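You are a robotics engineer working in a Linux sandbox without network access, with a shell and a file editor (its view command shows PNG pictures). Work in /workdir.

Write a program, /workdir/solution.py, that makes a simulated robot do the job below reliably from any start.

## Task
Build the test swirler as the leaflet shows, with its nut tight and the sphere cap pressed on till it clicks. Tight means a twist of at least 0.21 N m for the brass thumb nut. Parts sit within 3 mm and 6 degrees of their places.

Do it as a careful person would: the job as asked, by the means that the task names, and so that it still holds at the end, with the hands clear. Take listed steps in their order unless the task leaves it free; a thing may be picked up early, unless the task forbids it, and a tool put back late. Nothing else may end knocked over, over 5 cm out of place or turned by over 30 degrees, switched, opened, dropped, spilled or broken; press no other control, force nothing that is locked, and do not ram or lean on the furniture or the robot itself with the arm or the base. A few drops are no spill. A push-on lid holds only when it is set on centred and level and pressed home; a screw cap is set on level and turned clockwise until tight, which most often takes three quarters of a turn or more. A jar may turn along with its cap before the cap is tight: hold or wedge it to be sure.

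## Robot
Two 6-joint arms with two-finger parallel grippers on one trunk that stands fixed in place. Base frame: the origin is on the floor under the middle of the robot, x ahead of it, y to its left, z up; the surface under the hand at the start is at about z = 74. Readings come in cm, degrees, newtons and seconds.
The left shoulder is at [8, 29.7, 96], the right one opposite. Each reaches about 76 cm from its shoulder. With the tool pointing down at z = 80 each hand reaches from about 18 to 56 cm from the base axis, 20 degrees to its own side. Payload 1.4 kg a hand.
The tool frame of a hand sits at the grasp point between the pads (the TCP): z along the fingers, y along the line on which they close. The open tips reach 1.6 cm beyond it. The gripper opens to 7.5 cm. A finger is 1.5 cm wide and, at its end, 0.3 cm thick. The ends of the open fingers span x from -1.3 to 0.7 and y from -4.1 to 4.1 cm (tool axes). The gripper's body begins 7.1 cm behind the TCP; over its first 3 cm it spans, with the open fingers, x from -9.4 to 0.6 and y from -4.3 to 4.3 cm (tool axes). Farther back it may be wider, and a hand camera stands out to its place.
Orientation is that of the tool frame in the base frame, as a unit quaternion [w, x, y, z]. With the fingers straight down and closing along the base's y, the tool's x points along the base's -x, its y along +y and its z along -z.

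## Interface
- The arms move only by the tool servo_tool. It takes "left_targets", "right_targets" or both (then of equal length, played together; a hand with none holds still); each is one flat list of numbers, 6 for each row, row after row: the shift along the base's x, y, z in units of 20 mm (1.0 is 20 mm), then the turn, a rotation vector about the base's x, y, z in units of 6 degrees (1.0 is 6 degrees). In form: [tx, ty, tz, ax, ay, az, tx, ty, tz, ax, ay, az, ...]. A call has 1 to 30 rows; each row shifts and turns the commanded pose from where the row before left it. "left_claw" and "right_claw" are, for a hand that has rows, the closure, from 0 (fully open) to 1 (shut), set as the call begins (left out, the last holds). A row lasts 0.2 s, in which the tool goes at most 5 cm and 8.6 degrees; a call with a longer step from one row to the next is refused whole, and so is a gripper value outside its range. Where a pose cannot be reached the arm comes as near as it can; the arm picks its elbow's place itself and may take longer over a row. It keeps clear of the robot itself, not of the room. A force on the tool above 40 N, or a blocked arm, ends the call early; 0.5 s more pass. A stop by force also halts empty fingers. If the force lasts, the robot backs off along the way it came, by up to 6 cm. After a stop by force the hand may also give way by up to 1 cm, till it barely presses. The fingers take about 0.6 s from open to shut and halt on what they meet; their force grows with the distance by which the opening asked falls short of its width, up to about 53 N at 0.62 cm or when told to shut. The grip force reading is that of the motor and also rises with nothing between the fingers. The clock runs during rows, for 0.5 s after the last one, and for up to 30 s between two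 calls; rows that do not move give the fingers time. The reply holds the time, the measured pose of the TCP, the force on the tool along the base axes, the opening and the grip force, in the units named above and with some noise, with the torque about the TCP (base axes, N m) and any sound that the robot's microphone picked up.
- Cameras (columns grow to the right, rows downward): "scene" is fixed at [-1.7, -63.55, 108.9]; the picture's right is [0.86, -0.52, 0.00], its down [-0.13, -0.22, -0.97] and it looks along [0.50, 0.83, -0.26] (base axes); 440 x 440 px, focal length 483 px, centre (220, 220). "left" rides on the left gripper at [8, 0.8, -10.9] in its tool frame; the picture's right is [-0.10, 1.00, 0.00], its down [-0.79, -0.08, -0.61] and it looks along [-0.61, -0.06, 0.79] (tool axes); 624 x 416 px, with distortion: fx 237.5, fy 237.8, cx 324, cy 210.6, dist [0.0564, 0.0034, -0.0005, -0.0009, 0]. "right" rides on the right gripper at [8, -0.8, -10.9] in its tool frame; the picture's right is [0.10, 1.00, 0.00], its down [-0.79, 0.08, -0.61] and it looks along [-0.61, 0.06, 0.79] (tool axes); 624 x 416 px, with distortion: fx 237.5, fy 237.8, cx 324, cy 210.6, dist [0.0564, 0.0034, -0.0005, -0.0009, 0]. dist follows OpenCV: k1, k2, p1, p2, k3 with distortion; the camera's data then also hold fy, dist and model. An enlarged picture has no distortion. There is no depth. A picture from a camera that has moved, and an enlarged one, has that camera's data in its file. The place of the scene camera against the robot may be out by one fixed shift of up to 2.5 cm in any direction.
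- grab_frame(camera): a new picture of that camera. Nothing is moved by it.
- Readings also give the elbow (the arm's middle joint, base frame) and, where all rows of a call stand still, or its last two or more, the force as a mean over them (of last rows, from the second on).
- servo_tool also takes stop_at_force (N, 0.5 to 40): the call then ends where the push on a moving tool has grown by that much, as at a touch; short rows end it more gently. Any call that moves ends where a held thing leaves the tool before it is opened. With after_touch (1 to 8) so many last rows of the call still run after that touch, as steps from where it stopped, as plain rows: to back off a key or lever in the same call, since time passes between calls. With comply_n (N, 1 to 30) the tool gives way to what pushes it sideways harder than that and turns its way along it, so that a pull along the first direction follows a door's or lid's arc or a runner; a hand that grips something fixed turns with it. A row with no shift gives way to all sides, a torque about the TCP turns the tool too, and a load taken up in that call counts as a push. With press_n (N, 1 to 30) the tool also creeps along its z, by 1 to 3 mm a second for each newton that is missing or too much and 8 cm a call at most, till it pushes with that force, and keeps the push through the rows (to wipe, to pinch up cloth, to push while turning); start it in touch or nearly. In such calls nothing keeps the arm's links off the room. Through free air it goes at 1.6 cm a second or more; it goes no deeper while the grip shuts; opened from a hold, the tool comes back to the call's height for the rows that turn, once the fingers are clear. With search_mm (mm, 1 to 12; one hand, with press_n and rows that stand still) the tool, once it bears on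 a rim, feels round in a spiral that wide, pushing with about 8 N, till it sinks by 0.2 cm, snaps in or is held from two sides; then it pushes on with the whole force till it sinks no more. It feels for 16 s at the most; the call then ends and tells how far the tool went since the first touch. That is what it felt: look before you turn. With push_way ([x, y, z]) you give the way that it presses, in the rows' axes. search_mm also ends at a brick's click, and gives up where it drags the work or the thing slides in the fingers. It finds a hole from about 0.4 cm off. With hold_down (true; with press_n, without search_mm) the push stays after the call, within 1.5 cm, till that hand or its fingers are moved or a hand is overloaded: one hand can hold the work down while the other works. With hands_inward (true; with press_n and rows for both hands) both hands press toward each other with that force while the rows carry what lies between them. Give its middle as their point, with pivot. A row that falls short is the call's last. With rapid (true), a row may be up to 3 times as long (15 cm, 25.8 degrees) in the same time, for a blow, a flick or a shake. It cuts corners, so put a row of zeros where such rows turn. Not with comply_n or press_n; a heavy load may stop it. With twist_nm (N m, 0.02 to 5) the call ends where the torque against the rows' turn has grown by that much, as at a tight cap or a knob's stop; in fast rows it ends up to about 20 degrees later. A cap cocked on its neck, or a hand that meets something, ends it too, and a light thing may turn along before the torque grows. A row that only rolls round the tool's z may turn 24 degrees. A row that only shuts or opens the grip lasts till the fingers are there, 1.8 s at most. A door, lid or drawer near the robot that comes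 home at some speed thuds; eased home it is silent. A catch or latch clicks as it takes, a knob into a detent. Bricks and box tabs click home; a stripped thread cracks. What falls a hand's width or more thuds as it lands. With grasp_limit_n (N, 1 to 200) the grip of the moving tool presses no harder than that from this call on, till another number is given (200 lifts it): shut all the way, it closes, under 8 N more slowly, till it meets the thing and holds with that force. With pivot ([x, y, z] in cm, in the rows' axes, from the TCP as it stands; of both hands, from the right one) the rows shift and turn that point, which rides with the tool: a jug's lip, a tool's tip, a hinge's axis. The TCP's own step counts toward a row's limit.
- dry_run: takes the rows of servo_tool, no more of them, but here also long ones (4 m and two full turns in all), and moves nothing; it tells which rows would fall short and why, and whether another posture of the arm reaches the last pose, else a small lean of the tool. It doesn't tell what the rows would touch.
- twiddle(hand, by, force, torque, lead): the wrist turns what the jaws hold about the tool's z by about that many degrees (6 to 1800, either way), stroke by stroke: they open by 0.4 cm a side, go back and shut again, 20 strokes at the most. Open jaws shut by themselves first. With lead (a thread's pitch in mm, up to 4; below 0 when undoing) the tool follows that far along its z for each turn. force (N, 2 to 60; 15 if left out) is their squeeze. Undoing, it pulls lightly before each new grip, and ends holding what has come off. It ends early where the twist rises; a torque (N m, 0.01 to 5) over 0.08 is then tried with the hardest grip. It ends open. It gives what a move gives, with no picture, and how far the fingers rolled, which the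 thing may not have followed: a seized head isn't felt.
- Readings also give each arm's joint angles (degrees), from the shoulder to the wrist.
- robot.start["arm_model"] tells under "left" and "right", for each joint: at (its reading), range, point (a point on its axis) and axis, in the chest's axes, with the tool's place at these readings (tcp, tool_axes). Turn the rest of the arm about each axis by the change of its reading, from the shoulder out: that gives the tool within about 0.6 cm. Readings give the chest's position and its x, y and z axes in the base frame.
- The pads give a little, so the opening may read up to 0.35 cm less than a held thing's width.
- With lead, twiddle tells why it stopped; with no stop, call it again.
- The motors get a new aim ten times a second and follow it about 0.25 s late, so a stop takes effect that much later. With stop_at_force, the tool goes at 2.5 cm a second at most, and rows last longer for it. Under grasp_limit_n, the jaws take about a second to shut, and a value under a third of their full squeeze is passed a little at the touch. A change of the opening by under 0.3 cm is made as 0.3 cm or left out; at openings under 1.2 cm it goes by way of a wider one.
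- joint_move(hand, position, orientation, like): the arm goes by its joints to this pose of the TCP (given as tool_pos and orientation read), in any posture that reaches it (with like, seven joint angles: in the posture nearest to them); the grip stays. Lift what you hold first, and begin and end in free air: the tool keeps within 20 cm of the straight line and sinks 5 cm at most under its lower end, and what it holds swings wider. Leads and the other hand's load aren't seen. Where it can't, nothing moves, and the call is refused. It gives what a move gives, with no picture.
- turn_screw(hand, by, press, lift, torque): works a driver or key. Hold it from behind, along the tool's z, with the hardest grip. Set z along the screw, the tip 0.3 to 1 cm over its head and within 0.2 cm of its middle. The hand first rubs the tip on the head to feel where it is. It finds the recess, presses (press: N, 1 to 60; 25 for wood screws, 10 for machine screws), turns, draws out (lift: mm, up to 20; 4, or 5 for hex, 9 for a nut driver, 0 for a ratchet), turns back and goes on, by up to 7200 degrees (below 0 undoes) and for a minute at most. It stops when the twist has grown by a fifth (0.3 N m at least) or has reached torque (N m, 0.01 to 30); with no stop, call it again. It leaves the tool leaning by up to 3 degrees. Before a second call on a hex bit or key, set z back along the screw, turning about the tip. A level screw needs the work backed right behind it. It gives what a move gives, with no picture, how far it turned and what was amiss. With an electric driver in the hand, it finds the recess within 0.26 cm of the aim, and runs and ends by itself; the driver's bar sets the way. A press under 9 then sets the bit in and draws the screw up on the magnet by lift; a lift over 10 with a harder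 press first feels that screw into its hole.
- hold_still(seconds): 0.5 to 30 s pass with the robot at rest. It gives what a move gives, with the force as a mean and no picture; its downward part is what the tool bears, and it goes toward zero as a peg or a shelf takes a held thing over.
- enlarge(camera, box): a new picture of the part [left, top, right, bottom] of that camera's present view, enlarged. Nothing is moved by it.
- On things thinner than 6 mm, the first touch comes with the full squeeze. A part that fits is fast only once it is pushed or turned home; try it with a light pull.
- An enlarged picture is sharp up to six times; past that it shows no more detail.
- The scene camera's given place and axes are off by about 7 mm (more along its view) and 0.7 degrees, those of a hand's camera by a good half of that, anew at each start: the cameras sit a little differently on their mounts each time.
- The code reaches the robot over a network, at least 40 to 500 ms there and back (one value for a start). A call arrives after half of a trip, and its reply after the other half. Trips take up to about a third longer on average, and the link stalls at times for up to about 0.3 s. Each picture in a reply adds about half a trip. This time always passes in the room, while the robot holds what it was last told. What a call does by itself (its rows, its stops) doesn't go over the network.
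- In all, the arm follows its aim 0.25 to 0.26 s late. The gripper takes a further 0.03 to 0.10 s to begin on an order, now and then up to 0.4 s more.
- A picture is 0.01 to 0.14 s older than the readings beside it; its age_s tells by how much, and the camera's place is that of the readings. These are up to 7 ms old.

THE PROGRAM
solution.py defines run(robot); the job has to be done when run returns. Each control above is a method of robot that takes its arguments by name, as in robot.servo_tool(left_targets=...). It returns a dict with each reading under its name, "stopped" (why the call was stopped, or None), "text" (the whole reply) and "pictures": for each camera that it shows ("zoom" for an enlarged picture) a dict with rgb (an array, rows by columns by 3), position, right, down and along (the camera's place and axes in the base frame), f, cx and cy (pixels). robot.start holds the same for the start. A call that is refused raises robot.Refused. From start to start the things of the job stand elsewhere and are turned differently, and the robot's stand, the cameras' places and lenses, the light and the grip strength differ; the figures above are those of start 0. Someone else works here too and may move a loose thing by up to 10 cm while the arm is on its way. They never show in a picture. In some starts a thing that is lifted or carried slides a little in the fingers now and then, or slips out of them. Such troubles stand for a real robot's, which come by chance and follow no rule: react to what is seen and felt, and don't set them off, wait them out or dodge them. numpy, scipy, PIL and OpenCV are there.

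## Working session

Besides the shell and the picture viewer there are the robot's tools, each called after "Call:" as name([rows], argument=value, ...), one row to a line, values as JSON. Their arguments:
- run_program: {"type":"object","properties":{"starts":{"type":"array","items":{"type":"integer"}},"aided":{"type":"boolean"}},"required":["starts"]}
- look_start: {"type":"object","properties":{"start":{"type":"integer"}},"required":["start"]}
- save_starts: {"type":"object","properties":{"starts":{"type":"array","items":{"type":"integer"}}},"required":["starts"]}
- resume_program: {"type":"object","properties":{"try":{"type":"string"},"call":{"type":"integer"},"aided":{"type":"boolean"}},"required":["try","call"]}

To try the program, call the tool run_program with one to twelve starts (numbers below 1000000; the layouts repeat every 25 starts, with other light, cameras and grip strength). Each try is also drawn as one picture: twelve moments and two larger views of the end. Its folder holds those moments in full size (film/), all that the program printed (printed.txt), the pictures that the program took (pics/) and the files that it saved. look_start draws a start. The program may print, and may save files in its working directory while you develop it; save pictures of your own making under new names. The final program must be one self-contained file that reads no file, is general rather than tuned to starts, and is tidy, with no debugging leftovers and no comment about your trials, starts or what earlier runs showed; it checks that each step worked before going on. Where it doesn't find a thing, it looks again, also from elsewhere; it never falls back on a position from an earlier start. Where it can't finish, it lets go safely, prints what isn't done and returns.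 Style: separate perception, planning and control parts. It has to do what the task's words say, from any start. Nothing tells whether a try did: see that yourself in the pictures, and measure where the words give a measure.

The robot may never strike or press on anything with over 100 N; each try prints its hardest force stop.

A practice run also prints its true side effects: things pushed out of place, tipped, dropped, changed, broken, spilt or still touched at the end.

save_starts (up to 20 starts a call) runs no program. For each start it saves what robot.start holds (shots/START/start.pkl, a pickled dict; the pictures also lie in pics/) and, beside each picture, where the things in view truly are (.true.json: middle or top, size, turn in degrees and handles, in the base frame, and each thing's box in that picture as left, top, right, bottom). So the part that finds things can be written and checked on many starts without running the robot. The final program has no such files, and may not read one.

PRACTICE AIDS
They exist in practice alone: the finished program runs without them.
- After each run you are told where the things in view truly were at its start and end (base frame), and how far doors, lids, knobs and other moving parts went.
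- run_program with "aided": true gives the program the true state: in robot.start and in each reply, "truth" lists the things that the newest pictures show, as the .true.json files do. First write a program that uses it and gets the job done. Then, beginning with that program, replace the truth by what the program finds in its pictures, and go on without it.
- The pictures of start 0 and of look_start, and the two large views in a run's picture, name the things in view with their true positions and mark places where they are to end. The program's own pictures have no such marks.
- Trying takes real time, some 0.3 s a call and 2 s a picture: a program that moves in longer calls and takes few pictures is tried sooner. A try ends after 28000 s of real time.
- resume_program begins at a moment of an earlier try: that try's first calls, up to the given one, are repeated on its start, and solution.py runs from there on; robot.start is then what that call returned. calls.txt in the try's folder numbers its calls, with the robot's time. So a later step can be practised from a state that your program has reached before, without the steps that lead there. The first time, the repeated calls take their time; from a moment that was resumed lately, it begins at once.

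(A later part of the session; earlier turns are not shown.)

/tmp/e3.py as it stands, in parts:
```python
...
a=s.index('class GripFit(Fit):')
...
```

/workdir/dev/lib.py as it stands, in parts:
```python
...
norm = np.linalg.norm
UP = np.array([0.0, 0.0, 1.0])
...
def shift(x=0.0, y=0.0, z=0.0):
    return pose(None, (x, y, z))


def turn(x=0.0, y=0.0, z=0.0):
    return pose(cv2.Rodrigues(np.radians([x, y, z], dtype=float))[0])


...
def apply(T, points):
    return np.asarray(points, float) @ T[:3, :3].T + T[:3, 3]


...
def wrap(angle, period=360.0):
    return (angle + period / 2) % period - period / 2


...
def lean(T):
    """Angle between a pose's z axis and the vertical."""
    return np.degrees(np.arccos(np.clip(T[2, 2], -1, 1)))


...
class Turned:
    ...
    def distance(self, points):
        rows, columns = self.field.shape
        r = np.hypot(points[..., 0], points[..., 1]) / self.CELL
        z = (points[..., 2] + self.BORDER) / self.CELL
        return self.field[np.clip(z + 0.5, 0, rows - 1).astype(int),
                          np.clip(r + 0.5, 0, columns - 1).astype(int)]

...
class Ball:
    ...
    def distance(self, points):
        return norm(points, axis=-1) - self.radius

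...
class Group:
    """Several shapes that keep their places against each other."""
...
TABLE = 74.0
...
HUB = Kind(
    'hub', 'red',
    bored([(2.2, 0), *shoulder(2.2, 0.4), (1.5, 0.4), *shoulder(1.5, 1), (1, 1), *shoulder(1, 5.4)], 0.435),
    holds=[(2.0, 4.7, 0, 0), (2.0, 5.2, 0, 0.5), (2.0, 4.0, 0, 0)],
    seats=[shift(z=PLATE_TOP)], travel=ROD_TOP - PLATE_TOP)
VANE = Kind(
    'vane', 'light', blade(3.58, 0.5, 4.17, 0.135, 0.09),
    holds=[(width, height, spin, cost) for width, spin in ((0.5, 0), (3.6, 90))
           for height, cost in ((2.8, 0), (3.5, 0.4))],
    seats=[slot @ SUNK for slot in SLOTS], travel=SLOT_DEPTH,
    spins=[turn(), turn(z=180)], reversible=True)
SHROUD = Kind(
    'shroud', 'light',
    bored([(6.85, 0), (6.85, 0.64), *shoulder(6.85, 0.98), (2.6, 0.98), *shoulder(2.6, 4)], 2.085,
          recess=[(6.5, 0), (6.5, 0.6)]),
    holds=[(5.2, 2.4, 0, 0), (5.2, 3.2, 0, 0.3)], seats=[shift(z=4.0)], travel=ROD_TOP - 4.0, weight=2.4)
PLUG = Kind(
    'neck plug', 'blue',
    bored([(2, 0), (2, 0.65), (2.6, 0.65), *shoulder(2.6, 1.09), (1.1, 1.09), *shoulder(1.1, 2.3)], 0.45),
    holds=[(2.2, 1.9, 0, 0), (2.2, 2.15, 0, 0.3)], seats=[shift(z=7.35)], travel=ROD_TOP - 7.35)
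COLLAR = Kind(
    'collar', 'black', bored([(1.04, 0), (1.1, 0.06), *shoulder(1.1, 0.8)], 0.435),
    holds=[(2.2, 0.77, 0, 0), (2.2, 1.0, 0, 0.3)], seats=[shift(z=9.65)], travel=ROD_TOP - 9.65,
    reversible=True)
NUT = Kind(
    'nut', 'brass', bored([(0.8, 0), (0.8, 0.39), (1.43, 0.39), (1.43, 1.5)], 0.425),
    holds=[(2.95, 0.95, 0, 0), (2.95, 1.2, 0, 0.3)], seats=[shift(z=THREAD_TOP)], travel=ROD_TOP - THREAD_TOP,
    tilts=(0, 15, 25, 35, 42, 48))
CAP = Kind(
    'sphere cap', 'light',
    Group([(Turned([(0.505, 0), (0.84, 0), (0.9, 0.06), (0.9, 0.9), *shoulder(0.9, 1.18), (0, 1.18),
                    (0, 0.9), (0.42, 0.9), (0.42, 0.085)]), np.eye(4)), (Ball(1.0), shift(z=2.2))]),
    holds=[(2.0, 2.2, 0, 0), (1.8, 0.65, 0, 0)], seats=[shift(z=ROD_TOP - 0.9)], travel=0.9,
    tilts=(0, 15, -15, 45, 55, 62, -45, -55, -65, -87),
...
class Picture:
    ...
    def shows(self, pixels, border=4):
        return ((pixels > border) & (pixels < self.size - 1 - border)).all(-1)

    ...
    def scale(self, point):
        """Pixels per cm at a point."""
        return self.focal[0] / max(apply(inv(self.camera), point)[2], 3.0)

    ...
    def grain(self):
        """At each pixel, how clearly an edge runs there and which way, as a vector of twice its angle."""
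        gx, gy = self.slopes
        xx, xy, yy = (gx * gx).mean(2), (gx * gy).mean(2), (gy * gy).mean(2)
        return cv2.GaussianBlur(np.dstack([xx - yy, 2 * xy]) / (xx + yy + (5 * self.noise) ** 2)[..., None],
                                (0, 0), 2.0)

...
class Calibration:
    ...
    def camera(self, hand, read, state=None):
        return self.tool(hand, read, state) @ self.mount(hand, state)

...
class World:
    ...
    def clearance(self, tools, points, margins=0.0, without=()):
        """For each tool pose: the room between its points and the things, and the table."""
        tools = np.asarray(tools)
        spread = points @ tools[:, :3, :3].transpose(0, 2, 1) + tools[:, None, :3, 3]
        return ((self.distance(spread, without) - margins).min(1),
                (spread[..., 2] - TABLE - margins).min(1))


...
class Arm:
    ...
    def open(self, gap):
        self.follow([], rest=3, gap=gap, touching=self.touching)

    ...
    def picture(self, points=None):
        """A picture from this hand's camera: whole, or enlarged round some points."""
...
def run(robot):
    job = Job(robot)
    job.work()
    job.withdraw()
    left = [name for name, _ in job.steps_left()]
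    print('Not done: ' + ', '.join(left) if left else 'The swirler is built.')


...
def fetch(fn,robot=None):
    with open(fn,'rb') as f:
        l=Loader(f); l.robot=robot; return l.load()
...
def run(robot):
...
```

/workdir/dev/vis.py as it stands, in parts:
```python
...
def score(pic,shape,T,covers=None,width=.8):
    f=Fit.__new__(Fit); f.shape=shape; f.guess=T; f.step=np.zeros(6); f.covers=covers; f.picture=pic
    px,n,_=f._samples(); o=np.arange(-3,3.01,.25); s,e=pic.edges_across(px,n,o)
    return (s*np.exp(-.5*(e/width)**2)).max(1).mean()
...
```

```bash
cd /workdir; for s in 0 2 4 5 6 8; do echo == $s; grep -hE 'DROP|TROUBLE' runs/025_start$s/notes.txt | sed -E 's/ +/ /g; s/\* DROP//; s/from \[[^]]*\]//; s/\), \(.*//' | cut -c1-130; done; ls runs/025_start0; cat runs/025_start0/pics/*_left.json | head -c 600
```

```text
== 0
120  hub  at [50.16 12.88 94.13] -> [([49.5, 13.2, 78.1], 94.0, 0)]
224 !! TROUBLE the vane does not go in
264  vane  at [50.35 12.64 85.20] -> [([51.9, 9.8, 75.1], 178.0, 97)]
290  vane  at [53.42 16.37 83.53] -> [([52.5, 19.4, 74.2], -173.0, 90)]
316  vane  at [50.65 15.91 86.07] -> [([62.8, 23.6, 74.2], 72.0, 90
343  vane  at [47.98 17.40 86.14] -> [([47.8, 17.1, 77.5], -149.0, 0
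370  vane  at [47.28 9.40 82.79] -> [([52.7, 7.4, 74.7], 22.0, 97
431 !! TROUBLE the vane does not go in
468  vane  at [48.91 19.96 85.54] -> [([51.6, 20.8, 74.7], -128.0, 90
494  vane  at [40.31 39.38 79.65] -> [([41.4, 38.6, 75.6], -114.0, 90
519  shroud  at [47.70 9.29 93.52] -> [([47.3, 9.1, 82.4], 89.0, 64)]
545  neck plug  at [39.24 -6.84 78.55] -> [([38.6, -6.6, 75.1], 152.0, 0)]
587  collar  at [32.44 -1.89 80.64] -> [([32.2, -1.6, 74.4], 36.0, 0)]
611  nut  at [39.54 12.40 91.99] -> [([39.2, 12.6, 76.1], -49.0, 0)]
636  sphere cap  at [38.40 -0.48 78.15] -> [([39.7, 1.6, 75.0], 96.0, 88)]
== 2
119  hub  at [44.78 18.65 93.92] -> [([45.0, 18.6, 78.1], 83.0, 0)]
166  vane  at [47.51 24.77 80.22] -> [([47.8, 24.6, 76.1], -108.0, 0
213  vane  at [50.00 14.53 82.31] -> [([50.3, 14.2, 77.5], -142.0, 0)]
331  vane  at [35.34 13.92 83.46] -> [([40.1, 10.8, 77.5], 40.0, 0
357  vane  at [43.23 35.18 83.40] -> [([37.9, 29.2, 75.6], 72.0, 90
383  shroud  at [54.33 -8.06 81.37] -> [([54.3, -7.8, 76.0], 29.0, 0)]
407  neck plug  at [38.99 9.72 91.53] -> [([36.5, 4.2, 75.1], -97.0, 180)]
432  collar  at [41.40 5.76 83.30] -> [([37.2, -2.8, 74.4], 143.0, 0)]
457  nut  at [46.30 6.25 82.62] -> [([47.6, -2.7, 74.7], 85.0, 0
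482  sphere cap  at [47.37 2.62 91.52] -> [([30.7, -15.5, 75.0], -49.0, 88)]
== 4
122 !! TROUBLE the robot refused a call: row 1 steps farther than a row can; nothing moved
167  hub  at [44.03 10.34 93.54] -> [([49.7, 7.8, 76.2], 40.0, 120)]
193  vane  at [46.83 14.07 80.82] -> [([45.0, 16.0, 75.6], -107.0, 90
259  vane  at [44.41 6.45 81.39] -> [([43.1, 6.5, 75.6], 132.0, 90
318 !! TROUBLE the vane does not go in
358  vane  at [52.96 15.84 80.02] -> [([53.5, 17.2, 76.1], -135.0, 0
385  vane  at [46.56 32.38 79.77] -> [([46.7, 31.8, 77.5], -88.0, 0
413  vane  at [48.80 23.25 83.83] -> [([48.8, 24.5, 76.1], -116.0, 0
439  vane  at [37.62 13.25 81.61] -> [([38.2, 13.8, 77.5], -131.0, 0
465  vane  at [54.70 36.61 84.40] -> [([56.8, 37.7, 75.6], -114.0, 90
534  vane  at [45.42 8.01 83.07] -> [([40.2, 10.9, 75.6], 38.0, 90
559  shroud  at [43.02 9.14 93.03] -> [([42.2, 2.2, 76.0], -65.0, 180)]
589  neck plug  at [30.93 10.59 79.83] -> [([29.8, 11.5, 75.1], -144.0, 0)]
615  collar  at [41.48 6.30 90.70] -> [([41.6, 7.0, 77.8], -116.0, 0)]
640  nut  at [43.14 11.06 91.35] -> [([47.9, 10.5, 76.1], 143.0, 180)]
== 5
171  vane  at [43.37 27.60 80.83] -> [([42.1, 29.3, 75.6], -133.0, 90)]
197  vane  at [48.44 12.05 80.84] -> [([48.6, 12.3, 77.5], 161.0, 0
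295  vane  at [46.52 32.07 79.30] -> [([46.6, 32.3, 77.5], -78.0, 0)]
345  vane  at [54.56 33.96 79.66] -> [([54.7, 30.6, 77.2], 129.0, 90)]
393  vane  at [45.39 6.29 83.55] -> [([42.2, 10.6, 77.2], -161.0, 90
419  shroud  at [57.17 -7.13 83.86] -> [([58.1, -7.1, 76.0], -74.0, 0)]
446  neck plug  at [43.21 -2.10 80.78] -> [([44.6, -3.1, 75.1], 138.0, 0)]
471  collar  at [44.42 4.81 80.50] -> [([43.2, 0.9, 74.4], 88.0, 0)]
496  nut  at [44.83 -18.25 81.69] -> [([45.4, -18.0, 74.7], 112.0, 0)]
== 6
138  hub  at [37.11 20.10 82.39] -> [([35.2, 17.7, 76.7], -152.0, 0)]
223  vane  at [45.12 9.71 82.56] -> [([45.2, 9.1, 76.1], 129.0, 0)]
250  vane  at [47.15 13.08 85.34] -> [([46.7, 11.3, 74.2], 145.0, 90
298  vane  at [41.83 0.82 81.97] -> [([44.6, 7.2, 74.2], 134.0, 90
400  shroud  at [36.69 1.47 92.91] -> [([39.5, -4.1, 78.9], -88.0, 27)]
426  neck plug  at [42.23 -2.49 91.92] -> [([70.3, -2.0, 75.6], -150.0, 141)]
452  collar  at [35.42 4.66 91.42] -> [([36.3, 3.8, 75.8], 71.0, 180)]
478  nut  at [33.97 -18.54 78.29] -> [([34.5, -18.6, 74.7], 94.0, 0)]
== 8
136  hub  at [40.20 16.05 91.03] -> [([40.2, 23.2, 75.6], -19.0, 104)]
162  vane  at [47.88 15.85 79.75] -> [([52.7, 15.2, 74.2], -19.0, 90
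209  vane  at [47.58 11.84 83.58] -> [([47.6, 12.8, 77.5], -146.0, 0
258  vane  at [45.08 5.96 83.20] -> [([47.4, 10.9, 76.5], -149.0, 0
328  vane  at [40.38 5.90 82.59] -> [([40.5, 6.8, 76.5], 91.0, 0
410  shroud  at [42.85 -10.90 82.74] -> [([42.2, -9.5, 76.0], 40.0, 0)]
435  neck plug  at [33.05 16.80 83.46] -> [([31.9, 16.8, 75.1], 141.0, 0)]
462  collar  at [53.75 -1.26 77.62] -> [([55.1, -1.5, 74.4], 33.0, 0)]
467 !! TROUBLE the nut is not where it was
497 !! TROUBLE the robot refused a call: row 1 steps farther than a row can; nothing moved
543  nut  at [32.39 -5.29 83.05] -> [([32.8, -4.7, 74.7], 32.0, 180
585  sphere cap  at [40.58 7.78 91.19] -> [([25.5, 22.6, 1.0], 61.0, 88)]
calls.txt
drop00.pkl
drop01.pkl
drop02.pkl
drop03.pkl
drop04.pkl
drop05.pkl
drop06.pkl
drop07.pkl
drop08.pkl
drop09.pkl
drop10.pkl
drop11.pkl
drop12.pkl
eyes
film
film.png
fits
log.pkl
notes.txt
pics
printed.txt
s0.pkl
s225.pkl
s432.pkl
solution.py
start.pkl
views30.pkl
views78.pkl
views96.pkl
{"position": [21.81, 26.59, 106.98], "right": [0.0978, 0.9952, -0.0065], "down": [0.7899, -0.0736, 0.6088], "along": [0.6054, -0.0647, -0.7933], "f": 237.5, "cx": 324.0, "cy": 210.6, "fy": 237.8, "dist": [0.0564, 0.0034, -0.0005, -0.0009, 0], "model": "radial", "age_s": 0.041}{"position": [20.4, 11.39, 104.26], "right": [-0.5562, 0.7546, -0.3481], "down": [0.5145, 0.6416, 0.5687], "along": [0.6526, 0.1372, -0.7451], "f": 237.5, "cx": 324.0, "cy": 210.6, "fy": 237.8, "dist": [0.0564, 0.0034, -0.0005, -0.0009, 0], "model": "radial", "age_s": 0.024}{"position": [24.25, 9.98, 99.5], "right": [-0.7
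```

```bash
cd /workdir; awk '$1>=112 && $1<=124' runs/025_start4/notes.txt | cut -c1-170; echo; awk '$1>=460 && $1<=498' runs/025_start8/notes.txt | cut -c1-170; echo;  awk '$1>=158 && $1<=200' runs/025_start0/notes.txt | cut -c1-170
```

```text
114   route -0.24 21
116   fit hub 0.75 869 [-0.19 0.10 0.15 0.18 0.36 -0.00]
120 shut hub 1.85 2.00 [-0.06 -0.02 -0.17] [-0.07 0.00 -0.17 -0.02 0.22 -0.04]
121 lifted [0.00 0.07 2.90 -0.11 0.05 0.01] [0.0, -0.2, -0.8]
121   route -0.80 22
122 STOP stopped in row 6 (left hand): the held thing left the tool; the commanded pose is now the measured one
122 !! TROUBLE the robot refused a call: row 1 steps farther than a row can; nothing moved
122 ## clock 305.20 cpu 60.93 hub put on
123   route -0.80 8

462 * DROP collar from [52.59 -10.83 76.89] at [53.75 -1.26 77.62] -> [([55.1, -1.5, 74.4], 33.0, 0)]
462   route -0.80 30
465   route -0.80 20
467   fit nut 0.10 261 [1.62 -0.33 0.12 -0.04 0.04 0.00]
467 !! TROUBLE the nut is not where it was
467 ## clock 885.70 cpu 128.01 nut put on
468   route -0.80 4
470   route -0.80 10
472   route -0.80 8
474   route -0.80 9
476   route -0.80 14
477   route -0.80 16
479   route -0.80 6
481   route -0.80 7
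483   route -0.80 9
485 candidates nut [(0.84, [32.0, -2.0]), (0.66, [31.0, -56.0]), (0.6, [32.0, -62.0]), (0.23, [32.0, -59.0])]
485   route -0.80 11
486   route -0.80 18
488   fit nut 0.84 184 [-0.25 -0.15 0.45 -0.10 -0.01 -0.00]
489   route -0.80 10
491   fit nut 0.74 276 [0.02 -0.03 0.36 -0.22 0.09 -0.00]
495 shut nut 2.86 2.95 [0.02 -0.09 0.03] [0.02 -0.09 0.03 -0.26 -0.15 -0.22]
496 lifted [-0.17 0.30 2.65 0.38 0.58 -0.05] [0.5, -0.1, -0.9]
496   route -0.67 22
497 STOP stopped in row 8 (left hand): the held thing left the tool; the commanded pose is now the measured one
497 !! TROUBLE the robot refused a call: row 1 steps farther than a row can; nothing moved
497 ## clock 945.20 cpu 134.96 nut put on
498   route -0.80 5

159 mouth [-0.01 -0.07 -0.41 0.05 -0.01 -0.05]
160 in [0.02 -0.05 0.32 -0.05 -0.05 0.06] [-0.1, -0.6, 1.3]
163   fit back plate 0.81 666 [0.04 0.00 0.01 -0.09 0.02 0.09]
163   fit vane 0.65 300 [0.02 -0.00 0.10 0.62 0.03 -0.01]
163 seated [0.02 -0.00 0.10 0.62 0.03 -0.01]
163 == vane [44.41 32.19 76.44] left cost 0.46 w 3.60 lean 0.00 0.00 to back plate
164   route -0.17 14
166   fit rack 0.53 929 [0.01 0.06 0.04 -0.34 0.29 0.10]
170 shut vane 3.48 3.60 [0.01 -0.03 0.06] [-0.05 -0.06 -0.05 0.05 0.03 0.08]
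171   fit rack 0.52 885 [0.00 -0.12 -0.02 -0.08 0.15 0.03]
171 again [0.12 0.05 -0.08 0.03 0.29 0.03]
172 lifted [-0.32 0.11 2.96 0.01 0.58 0.11] [-0.3, -0.4, -1.0]
172   peering 0.92 [0.00 0.00 0.00]
172   route -0.01 25
174   fit back plate 0.76 916 [0.07 0.14 0.05 -0.14 -0.12 0.05]
175   options 0.53 0.53 [0.02 0.00 0.00 -0.12 0.26 0.21]
175   fit held vane 0.53 538 [-0.00 0.02 -0.02 0.31 -0.16 -0.09]
179 mouth [-0.05 0.02 0.62 -0.06 0.03 0.02]
180 in [-0.07 -0.03 2.27 0.27 -0.10 0.02] [-1.0, -0.5, 9.6]
181   peering 0.92 [0.00 0.00 0.00]
181   route -0.21 4
183   fit back plate 0.74 876 [-0.07 -0.07 0.11 -0.07 -0.02 -0.17]
184   options 0.52 0.52 [0.02 0.00 0.01 0.01 0.22 0.16]
184   fit held vane 0.52 528 [-0.00 0.01 -0.02 0.23 -0.03 -0.14]
190 mouth [0.06 -0.05 0.61 -0.02 -0.25 -0.01]
191 in [0.06 -0.01 2.24 -0.08 -0.50 0.15] [0.9, -0.3, 10.0]
192   peering 0.92 [0.00 0.00 0.00]
192   route -0.15 4
194   fit back plate 0.76 905 [0.01 -0.01 0.07 -0.10 0.03 -0.01]
195   options 0.53 0.53 [0.02 -0.00 0.01 0.02 0.29 0.08]
195   fit held vane 0.53 527 [-0.01 0.01 -0.02 0.29 0.04 -0.08]
197 mouth [-0.03 -0.01 0.07 -0.17 -0.18 0.06]
198 in [-0.04 -0.05 1.74 -0.16 -0.34 0.06] [0.3, -0.4, 7.1]
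199   peering 0.92 [0.00 0.00 0.00]
199   route -0.15 4
```

```bash
cd /workdir; dev/brief.sh runs/025_start{0,2,4,5,6,8} | sed -E 's/\{[0-9]+ \* DROP[^}]*\}/D/g' | grep -E '===|in[0-9-]' | cut -c1-200
```

```text
=== runs/025_start0
120 vane(37,35)l c0.3 w0.5 l0/0 >plate in0.4 s(0.05 0.01 0.13 0)
140 vane(48,31)l c0.4 w3.6 l0/0 >plate in0.3 s(0.02 -0.00 0.10 1)
163 vane(44,32)l c0.5 w3.6 l0/0 >plate in2.3 in2.2 in1.7 in1.7 in1.7 in1.7 {224 !! TROUBLE the vane does not go in} in0.1 s(0.06 0.04 0.05 0) D D D D D
370 vane(44,40)l c1.2 w3.6 l0/0 >plate in1.7 in1.7 in1.7 in1.6 in1.7 in1.7 {431 !! TROUBLE the vane does not go in} in0.2 s(-0.04 0.05 0.08 0) D D D D
=== runs/025_start2
119 vane(36,40)l c0.2 w0.5 l0/0 >plate slid(0.01 -0.59 -1) in0.4 s(0.06 0.01 0.19 0) D
166 vane(38,32)l c0.2 w3.6 l0/0 >plate in0.3 s(0.02 -0.02 0.11 0) D
213 vane(40,39)l c0.5 w0.5 l0/0 >plate in0.4 s(0.03 -0.04 0.16 0)
236 vane(31,35)l c0.6 w0.5 l0/0 >plate in0.4 s(0.02 -0.03 0.15 0)
260 vane(44,38)l c1.1 w0.5 l0/0 >plate in1.3 in0.4 s(0.02 -0.00 0.16 0)
=== runs/025_start4
193 vane(46,33)l c0.2 w3.6 l0/0 >plate in1.2 in1.3 in0.3 s(-0.02 -0.03 0.13 1) D
259 vane(51,38)l c0.5 w3.6 l0/0 >plate in1.8 in1.7 in1.8 in1.7 in1.7 in1.8 {318 !! TROUBLE the vane does not go in} in0.2 s(-0.06 -0.00 0.09 0) D D D D D
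465 vane(62,34)l c1.9 w3.6 l42/42 >rack in1.2 in1.2 in0.4 s(-0.04 0.05 0.05 1) D D D {601 HEARD thud} D {626 HEARD thud} D
=== runs/025_start5
124 hub(34,-1)l c1.5 w2.0 l25/25 >plate in-0.0 h0.1 s(-0.02 0.00 0.07 0) D D
197 vane(51,28)l c0.3 w0.5 l0/0 >plate in0.3 s(0.06 0.01 0.17 1)
217 vane(51,34)l c0.5 w3.6 l0/0 >plate in1.3 in0.3 s(0.02 -0.02 0.12 1)
246 vane(55,28)l c0.5 w0.5 l0/0 >plate in0.4 s(0.02 0.00 0.17 0) D
295 vane(44,35)l c1.8 w3.6 l0/0 >plate in0.4 s(-0.02 -0.02 0.05 1) D
345 vane(59,34)l c1.4 w3.6 l15/15 >rack in0.4 s(0.09 0.09 -0.06 1) D D D {456 HEARD thud} D D
=== runs/025_start6
138 vane(45,29)l c0.2 w3.6 l0/0 >plate in0.3 s(0.03 -0.01 0.13 0)
158 vane(45,36)l c0.3 w0.5 l0/0 >plate in0.3 s(0.02 0.02 0.15 0)
176 vane(48,29)l c0.4 w3.6 l0/0 >plate in0.3 s(0.02 -0.04 0.11 1) D D
250 vane(52,29)l c0.5 w0.5 l0/0 >plate in0.4 s(-0.06 0.02 0.14 0) D
298 vane(56,36)l c0.6 w0.5 l0/0 >plate in0.3 s(-0.03 0.03 0.17 1)
320 vane(60,36)l c1.0 w3.6 l25/25 >rack in1.1 in0.2 s(0.03 0.17 -0.03 1)
352 vane(56,29)l c0.7 w0.5 l0/0 >plate in0.4 s(-0.01 0.01 0.12 0) D {411 HEARD thud} D D D
=== runs/025_start8
162 vane(45,23)l c0.2 w3.6 l0/0 >plate in0.3 s(0.03 -0.00 0.10 0) D
209 vane(46,30)l c0.3 w3.6 l0/0 >plate in0.4 s(0.04 0.01 0.07 1) D
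258 vane(53,23)l c0.3 w0.5 l0/0 >plate in0.3 s(-0.04 -0.01 0.14 0)
278 vane(57,29)l c1.3 w0.5 l0/0 >plate in0.5 s(-0.03 0.04 0.18 0) D
328 vane(61,29)l c1.0 w3.6 l25/25 >rack in0.3 s(0.10 0.17 -0.04 1)
351 vane(53,23)l c0.8 w0.5 l0/0 >plate in1.2 in0.5 s(-0.05 0.01 0.14 0) D D D {467 !! TROUBLE the nut is not where it was} {497 STOP stopped in row 8 (left hand): the held thing left the tool; the com
```

```bash
cd /workdir; cat > /tmp/d1.py <<'E'
exec(open('/workdir/dev/lib.py').read())
import sys
class R: start={}; Refused=KeyError
def load(s,k): return fetch('/workdir/runs/025_start%d/drop%02d.pkl'%(s,k),R())
if __name__=='__main__':
    rows=[]
    for s,k in [(0,1),(4,1),(5,4),(2,4)]:
        d=load(s,k); print(d['thing'].kind.name,d['truth'][:1])
        ims=[]
        for whole,zoom,read,hand in d['pics']:
            ims.append(cv2.resize(np.clip(zoom.rgb*1.3,0,255).astype(np.uint8),(416,277),interpolation=cv2.INTER_AREA))
            print(zoom.scale(d['at']),zoom.camera[:3,3],zoom.rgb.shape)
        rows.append(np.hstack(ims))
    cv2.imwrite('/tmp/a.png',np.vstack(rows)[...,::-1])
E
python3 /tmp/d1.py
```

```text
vane [{'name': 'swirler vane', 'centre': [51.9, 9.8, 75.1], 'size': [3.6, 0.5, 4.2], 'yaw': 178.0, 'tilt': 97, 'foot_top_z': [73.9, 76.3]}]
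28.28198710728208 [ 38.2   19.51 101.37] (414, 624, 3)
28.82561837563182 [34.08 -8.21 98.  ] (414, 624, 3)
27.14303228739323 [ 53.67  32.43 102.47] (414, 624, 3)
26.440600533722506 [25.08  6.69 98.05] (414, 624, 3)
vane [{'name': 'swirler vane', 'centre': [45.0, 16.0, 75.6], 'size': [3.6, 0.5, 4.2], 'yaw': -107.0, 'tilt': 90, 'foot_top_z': [75.4, 75.9]}]
28.57714415299451 [ 37.3   22.67 101.26] (414, 624, 3)
32.26931622049327 [28.83 -3.67 97.84] (414, 624, 3)
25.10565442395191 [22.06 15.66 98.38] (414, 624, 3)
23.176974561163096 [45.66 36.61 98.92] (414, 624, 3)
vane [{'name': 'swirler vane', 'centre': [42.2, 10.6, 77.2], 'size': [3.6, 0.5, 4.2], 'yaw': -161.0, 'tilt': 90, 'foot_top_z': [75.4, 79.0]}]
25.237740231419238 [ 37.03   4.21 103.53] (414, 624, 3)
26.188621029382304 [ 45.76  31.28 100.33] (414, 624, 3)
24.59041484465335 [21.21 16.5  98.4 ] (414, 624, 3)
24.196460344897933 [ 45.59  16.69 106.69] (414, 624, 3)
vane [{'name': 'swirler vane', 'centre': [37.9, 29.2, 75.6], 'size': [3.6, 0.5, 4.2], 'yaw': 72.0, 'tilt': 90, 'foot_top_z': [75.4, 75.9]}]
25.578658913457158 [ 37.32  33.71 103.78] (414, 624, 3)
28.06377929754985 [24.18 10.5  98.89] (414, 624, 3)
24.01745452552486 [18.31 36.54 99.56] (414, 624, 3)
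23.579514054105463 [ 41.13  19.31 102.75] (414, 624, 3)
```

View /tmp/a.png

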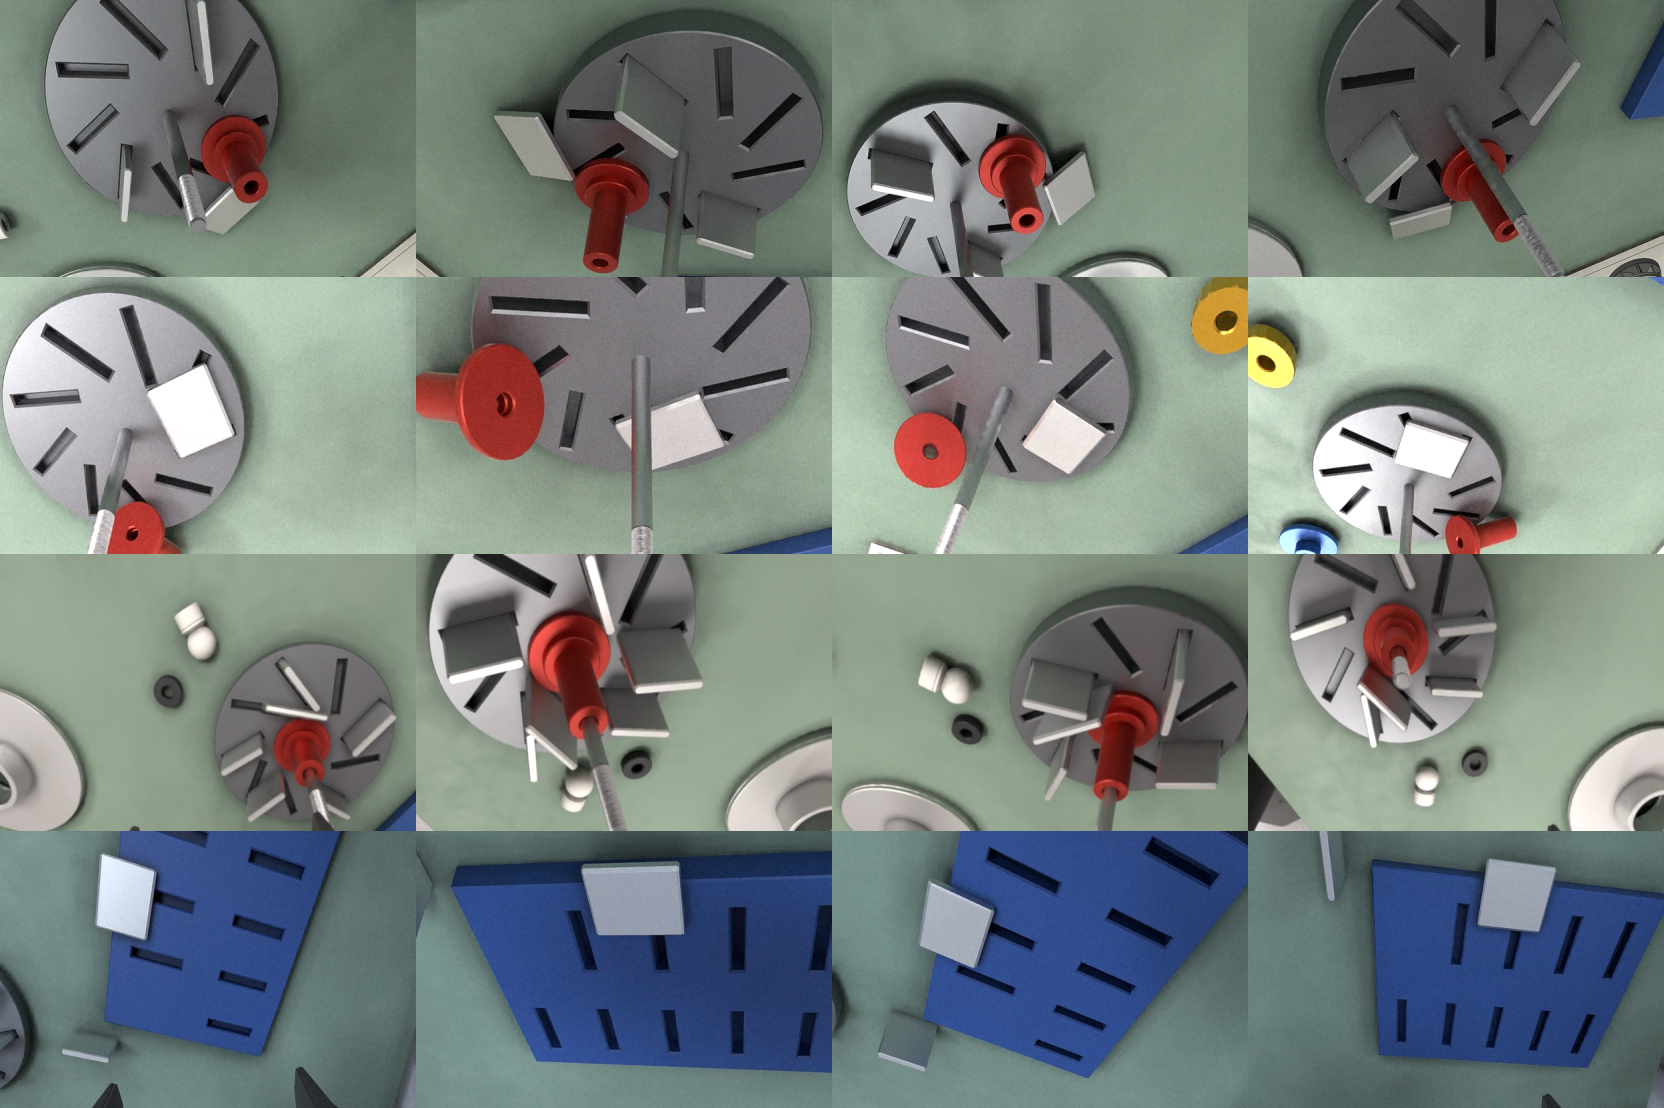

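```bash
cd /workdir; cat > src/i_search.py <<'E'
# =============================================================================
# Perception: finding a part that lies anyhow
# =============================================================================

class Clues:
    """The edges in a picture that no known thing accounts for, sorted by the way they run."""

    WAYS = 12
    SLACK = 0.22  # how far a known edge may show from its place

    def __init__(self, picture, known, spot):
        """known: the shape of all known things, in the base frame. spot: about where the search is."""
        self.picture, self.scale = picture, picture.scale(spot)
        slopes = [np.clip(20 * slope / picture.noise, -3e4, 3e4).astype(np.int16) for slope in picture.slopes]
        edges = cv2.Canny(*slopes, 100, 200, L2gradient=True) > 0
        way = np.arctan2(picture.grain[..., 1], picture.grain[..., 0]) * self.WAYS / (2 * np.pi)
        columns, rows, ways = self.indices(known.edges(picture.camera[:3, 3], 2 / self.scale))
        drawn = np.zeros((self.WAYS,) + edges.shape, bool)
        drawn[ways, rows, columns] = True
        for k, some in enumerate(drawn):
            edges &= (abs(wrap(way - k, self.WAYS)) > 2) | (self.away(some) > self.SLACK)
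        self.edges = edges
        self.distances = np.stack([self.away(edges & (abs(wrap(way - k, self.WAYS)) < 1.3))
                                   for k in range(self.WAYS)])
        self.distances[:, [0, -1]] = self.distances[:, :, [0, -1]] = 9

    def away(self, pixels):
        return cv2.distanceTransform((~pixels).astype(np.uint8), cv2.DIST_L2, 3).clip(0, 999) / self.scale

    def indices(self, samples):
        """The column, the row and the way of edge samples."""
        pixels = self.picture.pixels(samples[..., :3])
        dx, dy = np.moveaxis(self.picture.pixels(samples[..., :3] + 0.01 * samples[..., 3:]) - pixels, -1, 0)
        columns, rows = np.moveaxis(np.clip(pixels + 0.5, 0, self.picture.size - 1).astype(int), -1, 0)
        return columns, rows, np.round(np.arctan2(dx, -dy) * self.WAYS / np.pi).astype(int) % self.WAYS

    def match(self, samples, tolerance):
        """For each set of edge samples: the share that lies on clues."""
        columns, rows, ways = self.indices(samples)
        return (1 / (1 + (self.distances[ways, rows, columns] / tolerance) ** 2)).mean(-1)

    def density(self, points, reach):
        """How thickly the clues lie round some points."""
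        blurred = cv2.GaussianBlur(self.edges.astype(np.float32), (0, 0), 0.6 * reach * self.scale)
        columns, rows, _ = self.indices(np.c_[points, 0 * points])
        return np.minimum(blurred[rows, columns] * self.scale * reach, 1) * self.picture.shows(np.c_[columns, rows])


class Search:
    """Draws poses by chance where there are clues, and improves ever fewer of them."""

    SIGHTS = Rotation.random(400, random_state=0).apply(UP)
    ROUNDS = ((3000, 12, 0.3), (600, 40, 0.22), (200, 60, 0.16), (80, 80, 0.12), (40, 100, 0.08))
    RADIUS = 13

    def __init__(self, kind, clues, world, spot):
        self.kind, self.clues, self.world = kind, clues, world
        self.random = np.random.default_rng(0)
        outlines = [kind.shape.edges(kind.middle + 25 * sight, 0.2) for sight in self.SIGHTS]
        self.outlines = np.array([edges[np.linspace(0, len(edges) - 1, 60).astype(int)] for edges in outlines])
        self.outlines[..., :3] -= kind.middle
        poses = self.first_draw(spot, 120000)
        scores = self.scores(poses, 0.4, 4)
        for count, tries, tolerance in self.ROUNDS:
            poses = self.best(poses, scores, count)
            for size in (1.3 * tolerance, 0.6 * tolerance):
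                poses, scores = self.improved(poses, tries, size, tolerance)
        self.found = self.best(poses, scores, 4) @ shift(*-kind.middle)
        self.score = scores.max()

    def first_draw(self, spot, count):
        """Poses of the part's middle: half of them as it would rest on a level top, half turned anyhow."""
        points = self.random.uniform(-1, 1, (4 * count, 3)) * [self.RADIUS, self.RADIUS, 6] + (*spot[:2], TABLE + 6)
        points = points[self.world.distance(points) > -0.5]
        likely = np.prod([0.1 + clues.density(points, self.kind.reach) for clues in self.clues], 0) ** 1.5
        likely *= np.exp((TABLE - points[:, 2]) / 5)
        poses = np.tile(np.eye(4), (count, 1, 1))
        poses[:, :3, 3] = self.random.choice(points, count, p=likely / likely.sum())
        poses[:, :3, :3] = Rotation.random(count, random_state=0).as_matrix()
        headings = Rotation.from_rotvec(self.random.uniform(0, 7, (count // 2, 1)) * UP).as_matrix()
        poses[1::2, :3, :3] = headings @ self.random.choice(np.array(self.kind.lies), count // 2)[:, :3, :3]
        return poses

    def scores(self, poses, tolerance, every=1):
        if len(poses) > 10000:
            return np.hstack([self.scores(some, tolerance, every) for some in np.array_split(poses, 1 + len(poses) // 5000)])
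        back, middles, total = poses[:, :3, :3].transpose(0, 2, 1), poses[:, None, :3, 3], 0
        for clues in self.clues:
            sights = (back @ (clues.picture.camera[:3, 3] - middles).transpose(0, 2, 1))[..., 0]
            outlines = self.outlines[(sights @ self.SIGHTS.T).argmax(1), ::every]
            total += clues.match(np.dstack([outlines[..., :3] @ back + middles, outlines[..., 3:] @ back]), tolerance)
        return total / len(self.clues)

    def improved(self, poses, tries, size, tolerance):
        """For each pose the best of some tries near it, and its score."""
        steps = self.random.normal(size=(len(poses), tries, 6)) * size * (np.arange(tries) / tries)[:, None] ** 0.5
        tried = np.repeat(poses[:, None], tries, 1)
        turns = Rotation.from_rotvec(steps[..., 3:].reshape(-1, 3) / (0.8 * self.kind.reach)).as_matrix()
        tried[..., :3, :3] = turns.reshape(-1, tries, 3, 3) @ tried[..., :3, :3]
        tried[..., :3, 3] += steps[..., :3]
        scores = self.scores(tried.reshape(-1, 4, 4), tolerance, 1 + (tolerance > 0.2)).reshape(-1, tries)
        return tried[np.arange(len(poses)), scores.argmax(1)], scores.max(1)

    def best(self, poses, scores, count):
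        """The best poses that are unlike each other and lie in nothing else."""
        poses = poses[np.argsort(-scores)[:4 * count]]
        things, table = self.world.clearance(poses, self.kind.points[::3] - self.kind.middle)
        poses = poses[np.argsort((np.minimum(things, table) < -0.7), kind='stable')]
        marks = np.round(np.hstack([poses[:, :3, 3] / 0.4, poses[:, :3, 2] / 0.15]))
        return poses[np.sort(np.unique(marks, axis=0, return_index=True)[1])[:count]]


E
cat > /tmp/d2.py <<'E'
exec(open('/tmp/d1.py').read().split("if __name__")[0])
exec(open('/workdir/src/i_search.py').read())
import glob
F=lambda a:turn(x=a)
VANE.lies=[F(0),F(90),turn(y=90)]; HUB.lies=[F(0),F(104),F(180)]; PLUG.lies=[F(0),F(141),F(180)]; NUT.lies=[F(0),F(90),F(180)]; COLLAR.lies=[F(0),F(90)]; CAP.lies=[F(0),F(87.4)]; SHROUD.lies=[F(0),F(180)]
def case(s,k,show=False):
    d=load(s,k); W=d['job'].world; th=d['thing']; spot=np.r_[d['at'][:2],TABLE+1.5]; t0=time.time()
    known=Group([(t.kind.shape,t.pose) for t in W.things if norm(t.middle-spot)<30])
    cl=[Clues(z,known,spot) for w,z,r,h in d['pics']]; t1=time.time()
    S=Search(th.kind,cl,W,spot); T=S.found[0]; mid=apply(T,th.kind.middle)
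    word=th.kind.name.split()[-1]; tr=min((t for t in d['all'] if word in t['name']),key=lambda t:norm(mid-t['centre']),default=None)
    print(s,k,word,'score %.2f'%S.score,mid,'lean %.0f'%lean(T),'| err %.2f'%norm(mid-tr['centre']),tr['tilt'],'mine' if d['truth'] and tr['centre']==d['truth'][0]['centre'] else ('other',d['truth'] and d['truth'][0]['centre'],'%.0f'%norm((spot-d['truth'][0]['centre'])[:2]) if d['truth'] else ''),'t %.1f %.1f'%(t1-t0,time.time()-t1),flush=True)
    ims=[]
    for c in cl:
        im=np.clip(c.picture.rgb*1.3,0,255).astype(np.uint8); im[c.edges]=(255,0,255); ims.append(cv2.resize(drawn(c.picture,th.kind.shape,T,im=im),(416,277),interpolation=cv2.INTER_AREA))
    return np.hstack(ims)
if __name__=='__main__':
    cases=eval(sys.argv[1])
    rows=[case(*c) for c in cases]
    if len(rows)<6: cv2.imwrite('/tmp/a.png',np.vstack(rows)[...,::-1])
E
python3 /tmp/d2.py '[(0,1),(4,1),(5,4),(4,0)]'
```

```text
0 1 vane score 0.59 [52.48  9.49 75.26] lean 83 | err 0.67 97 mine t 2.2 7.6
4 1 vane score 0.55 [44.77 14.84 75.57] lean 91 | err 1.18 90 mine t 1.8 7.6
5 4 vane score 0.52 [42.06 10.37 77.07] lean 91 | err 0.30 90 mine t 2.3 8.5
4 0 hub score 0.74 [49.31  6.47 76.17] lean 121 | err 1.39 120 mine t 2.2 8.8
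```

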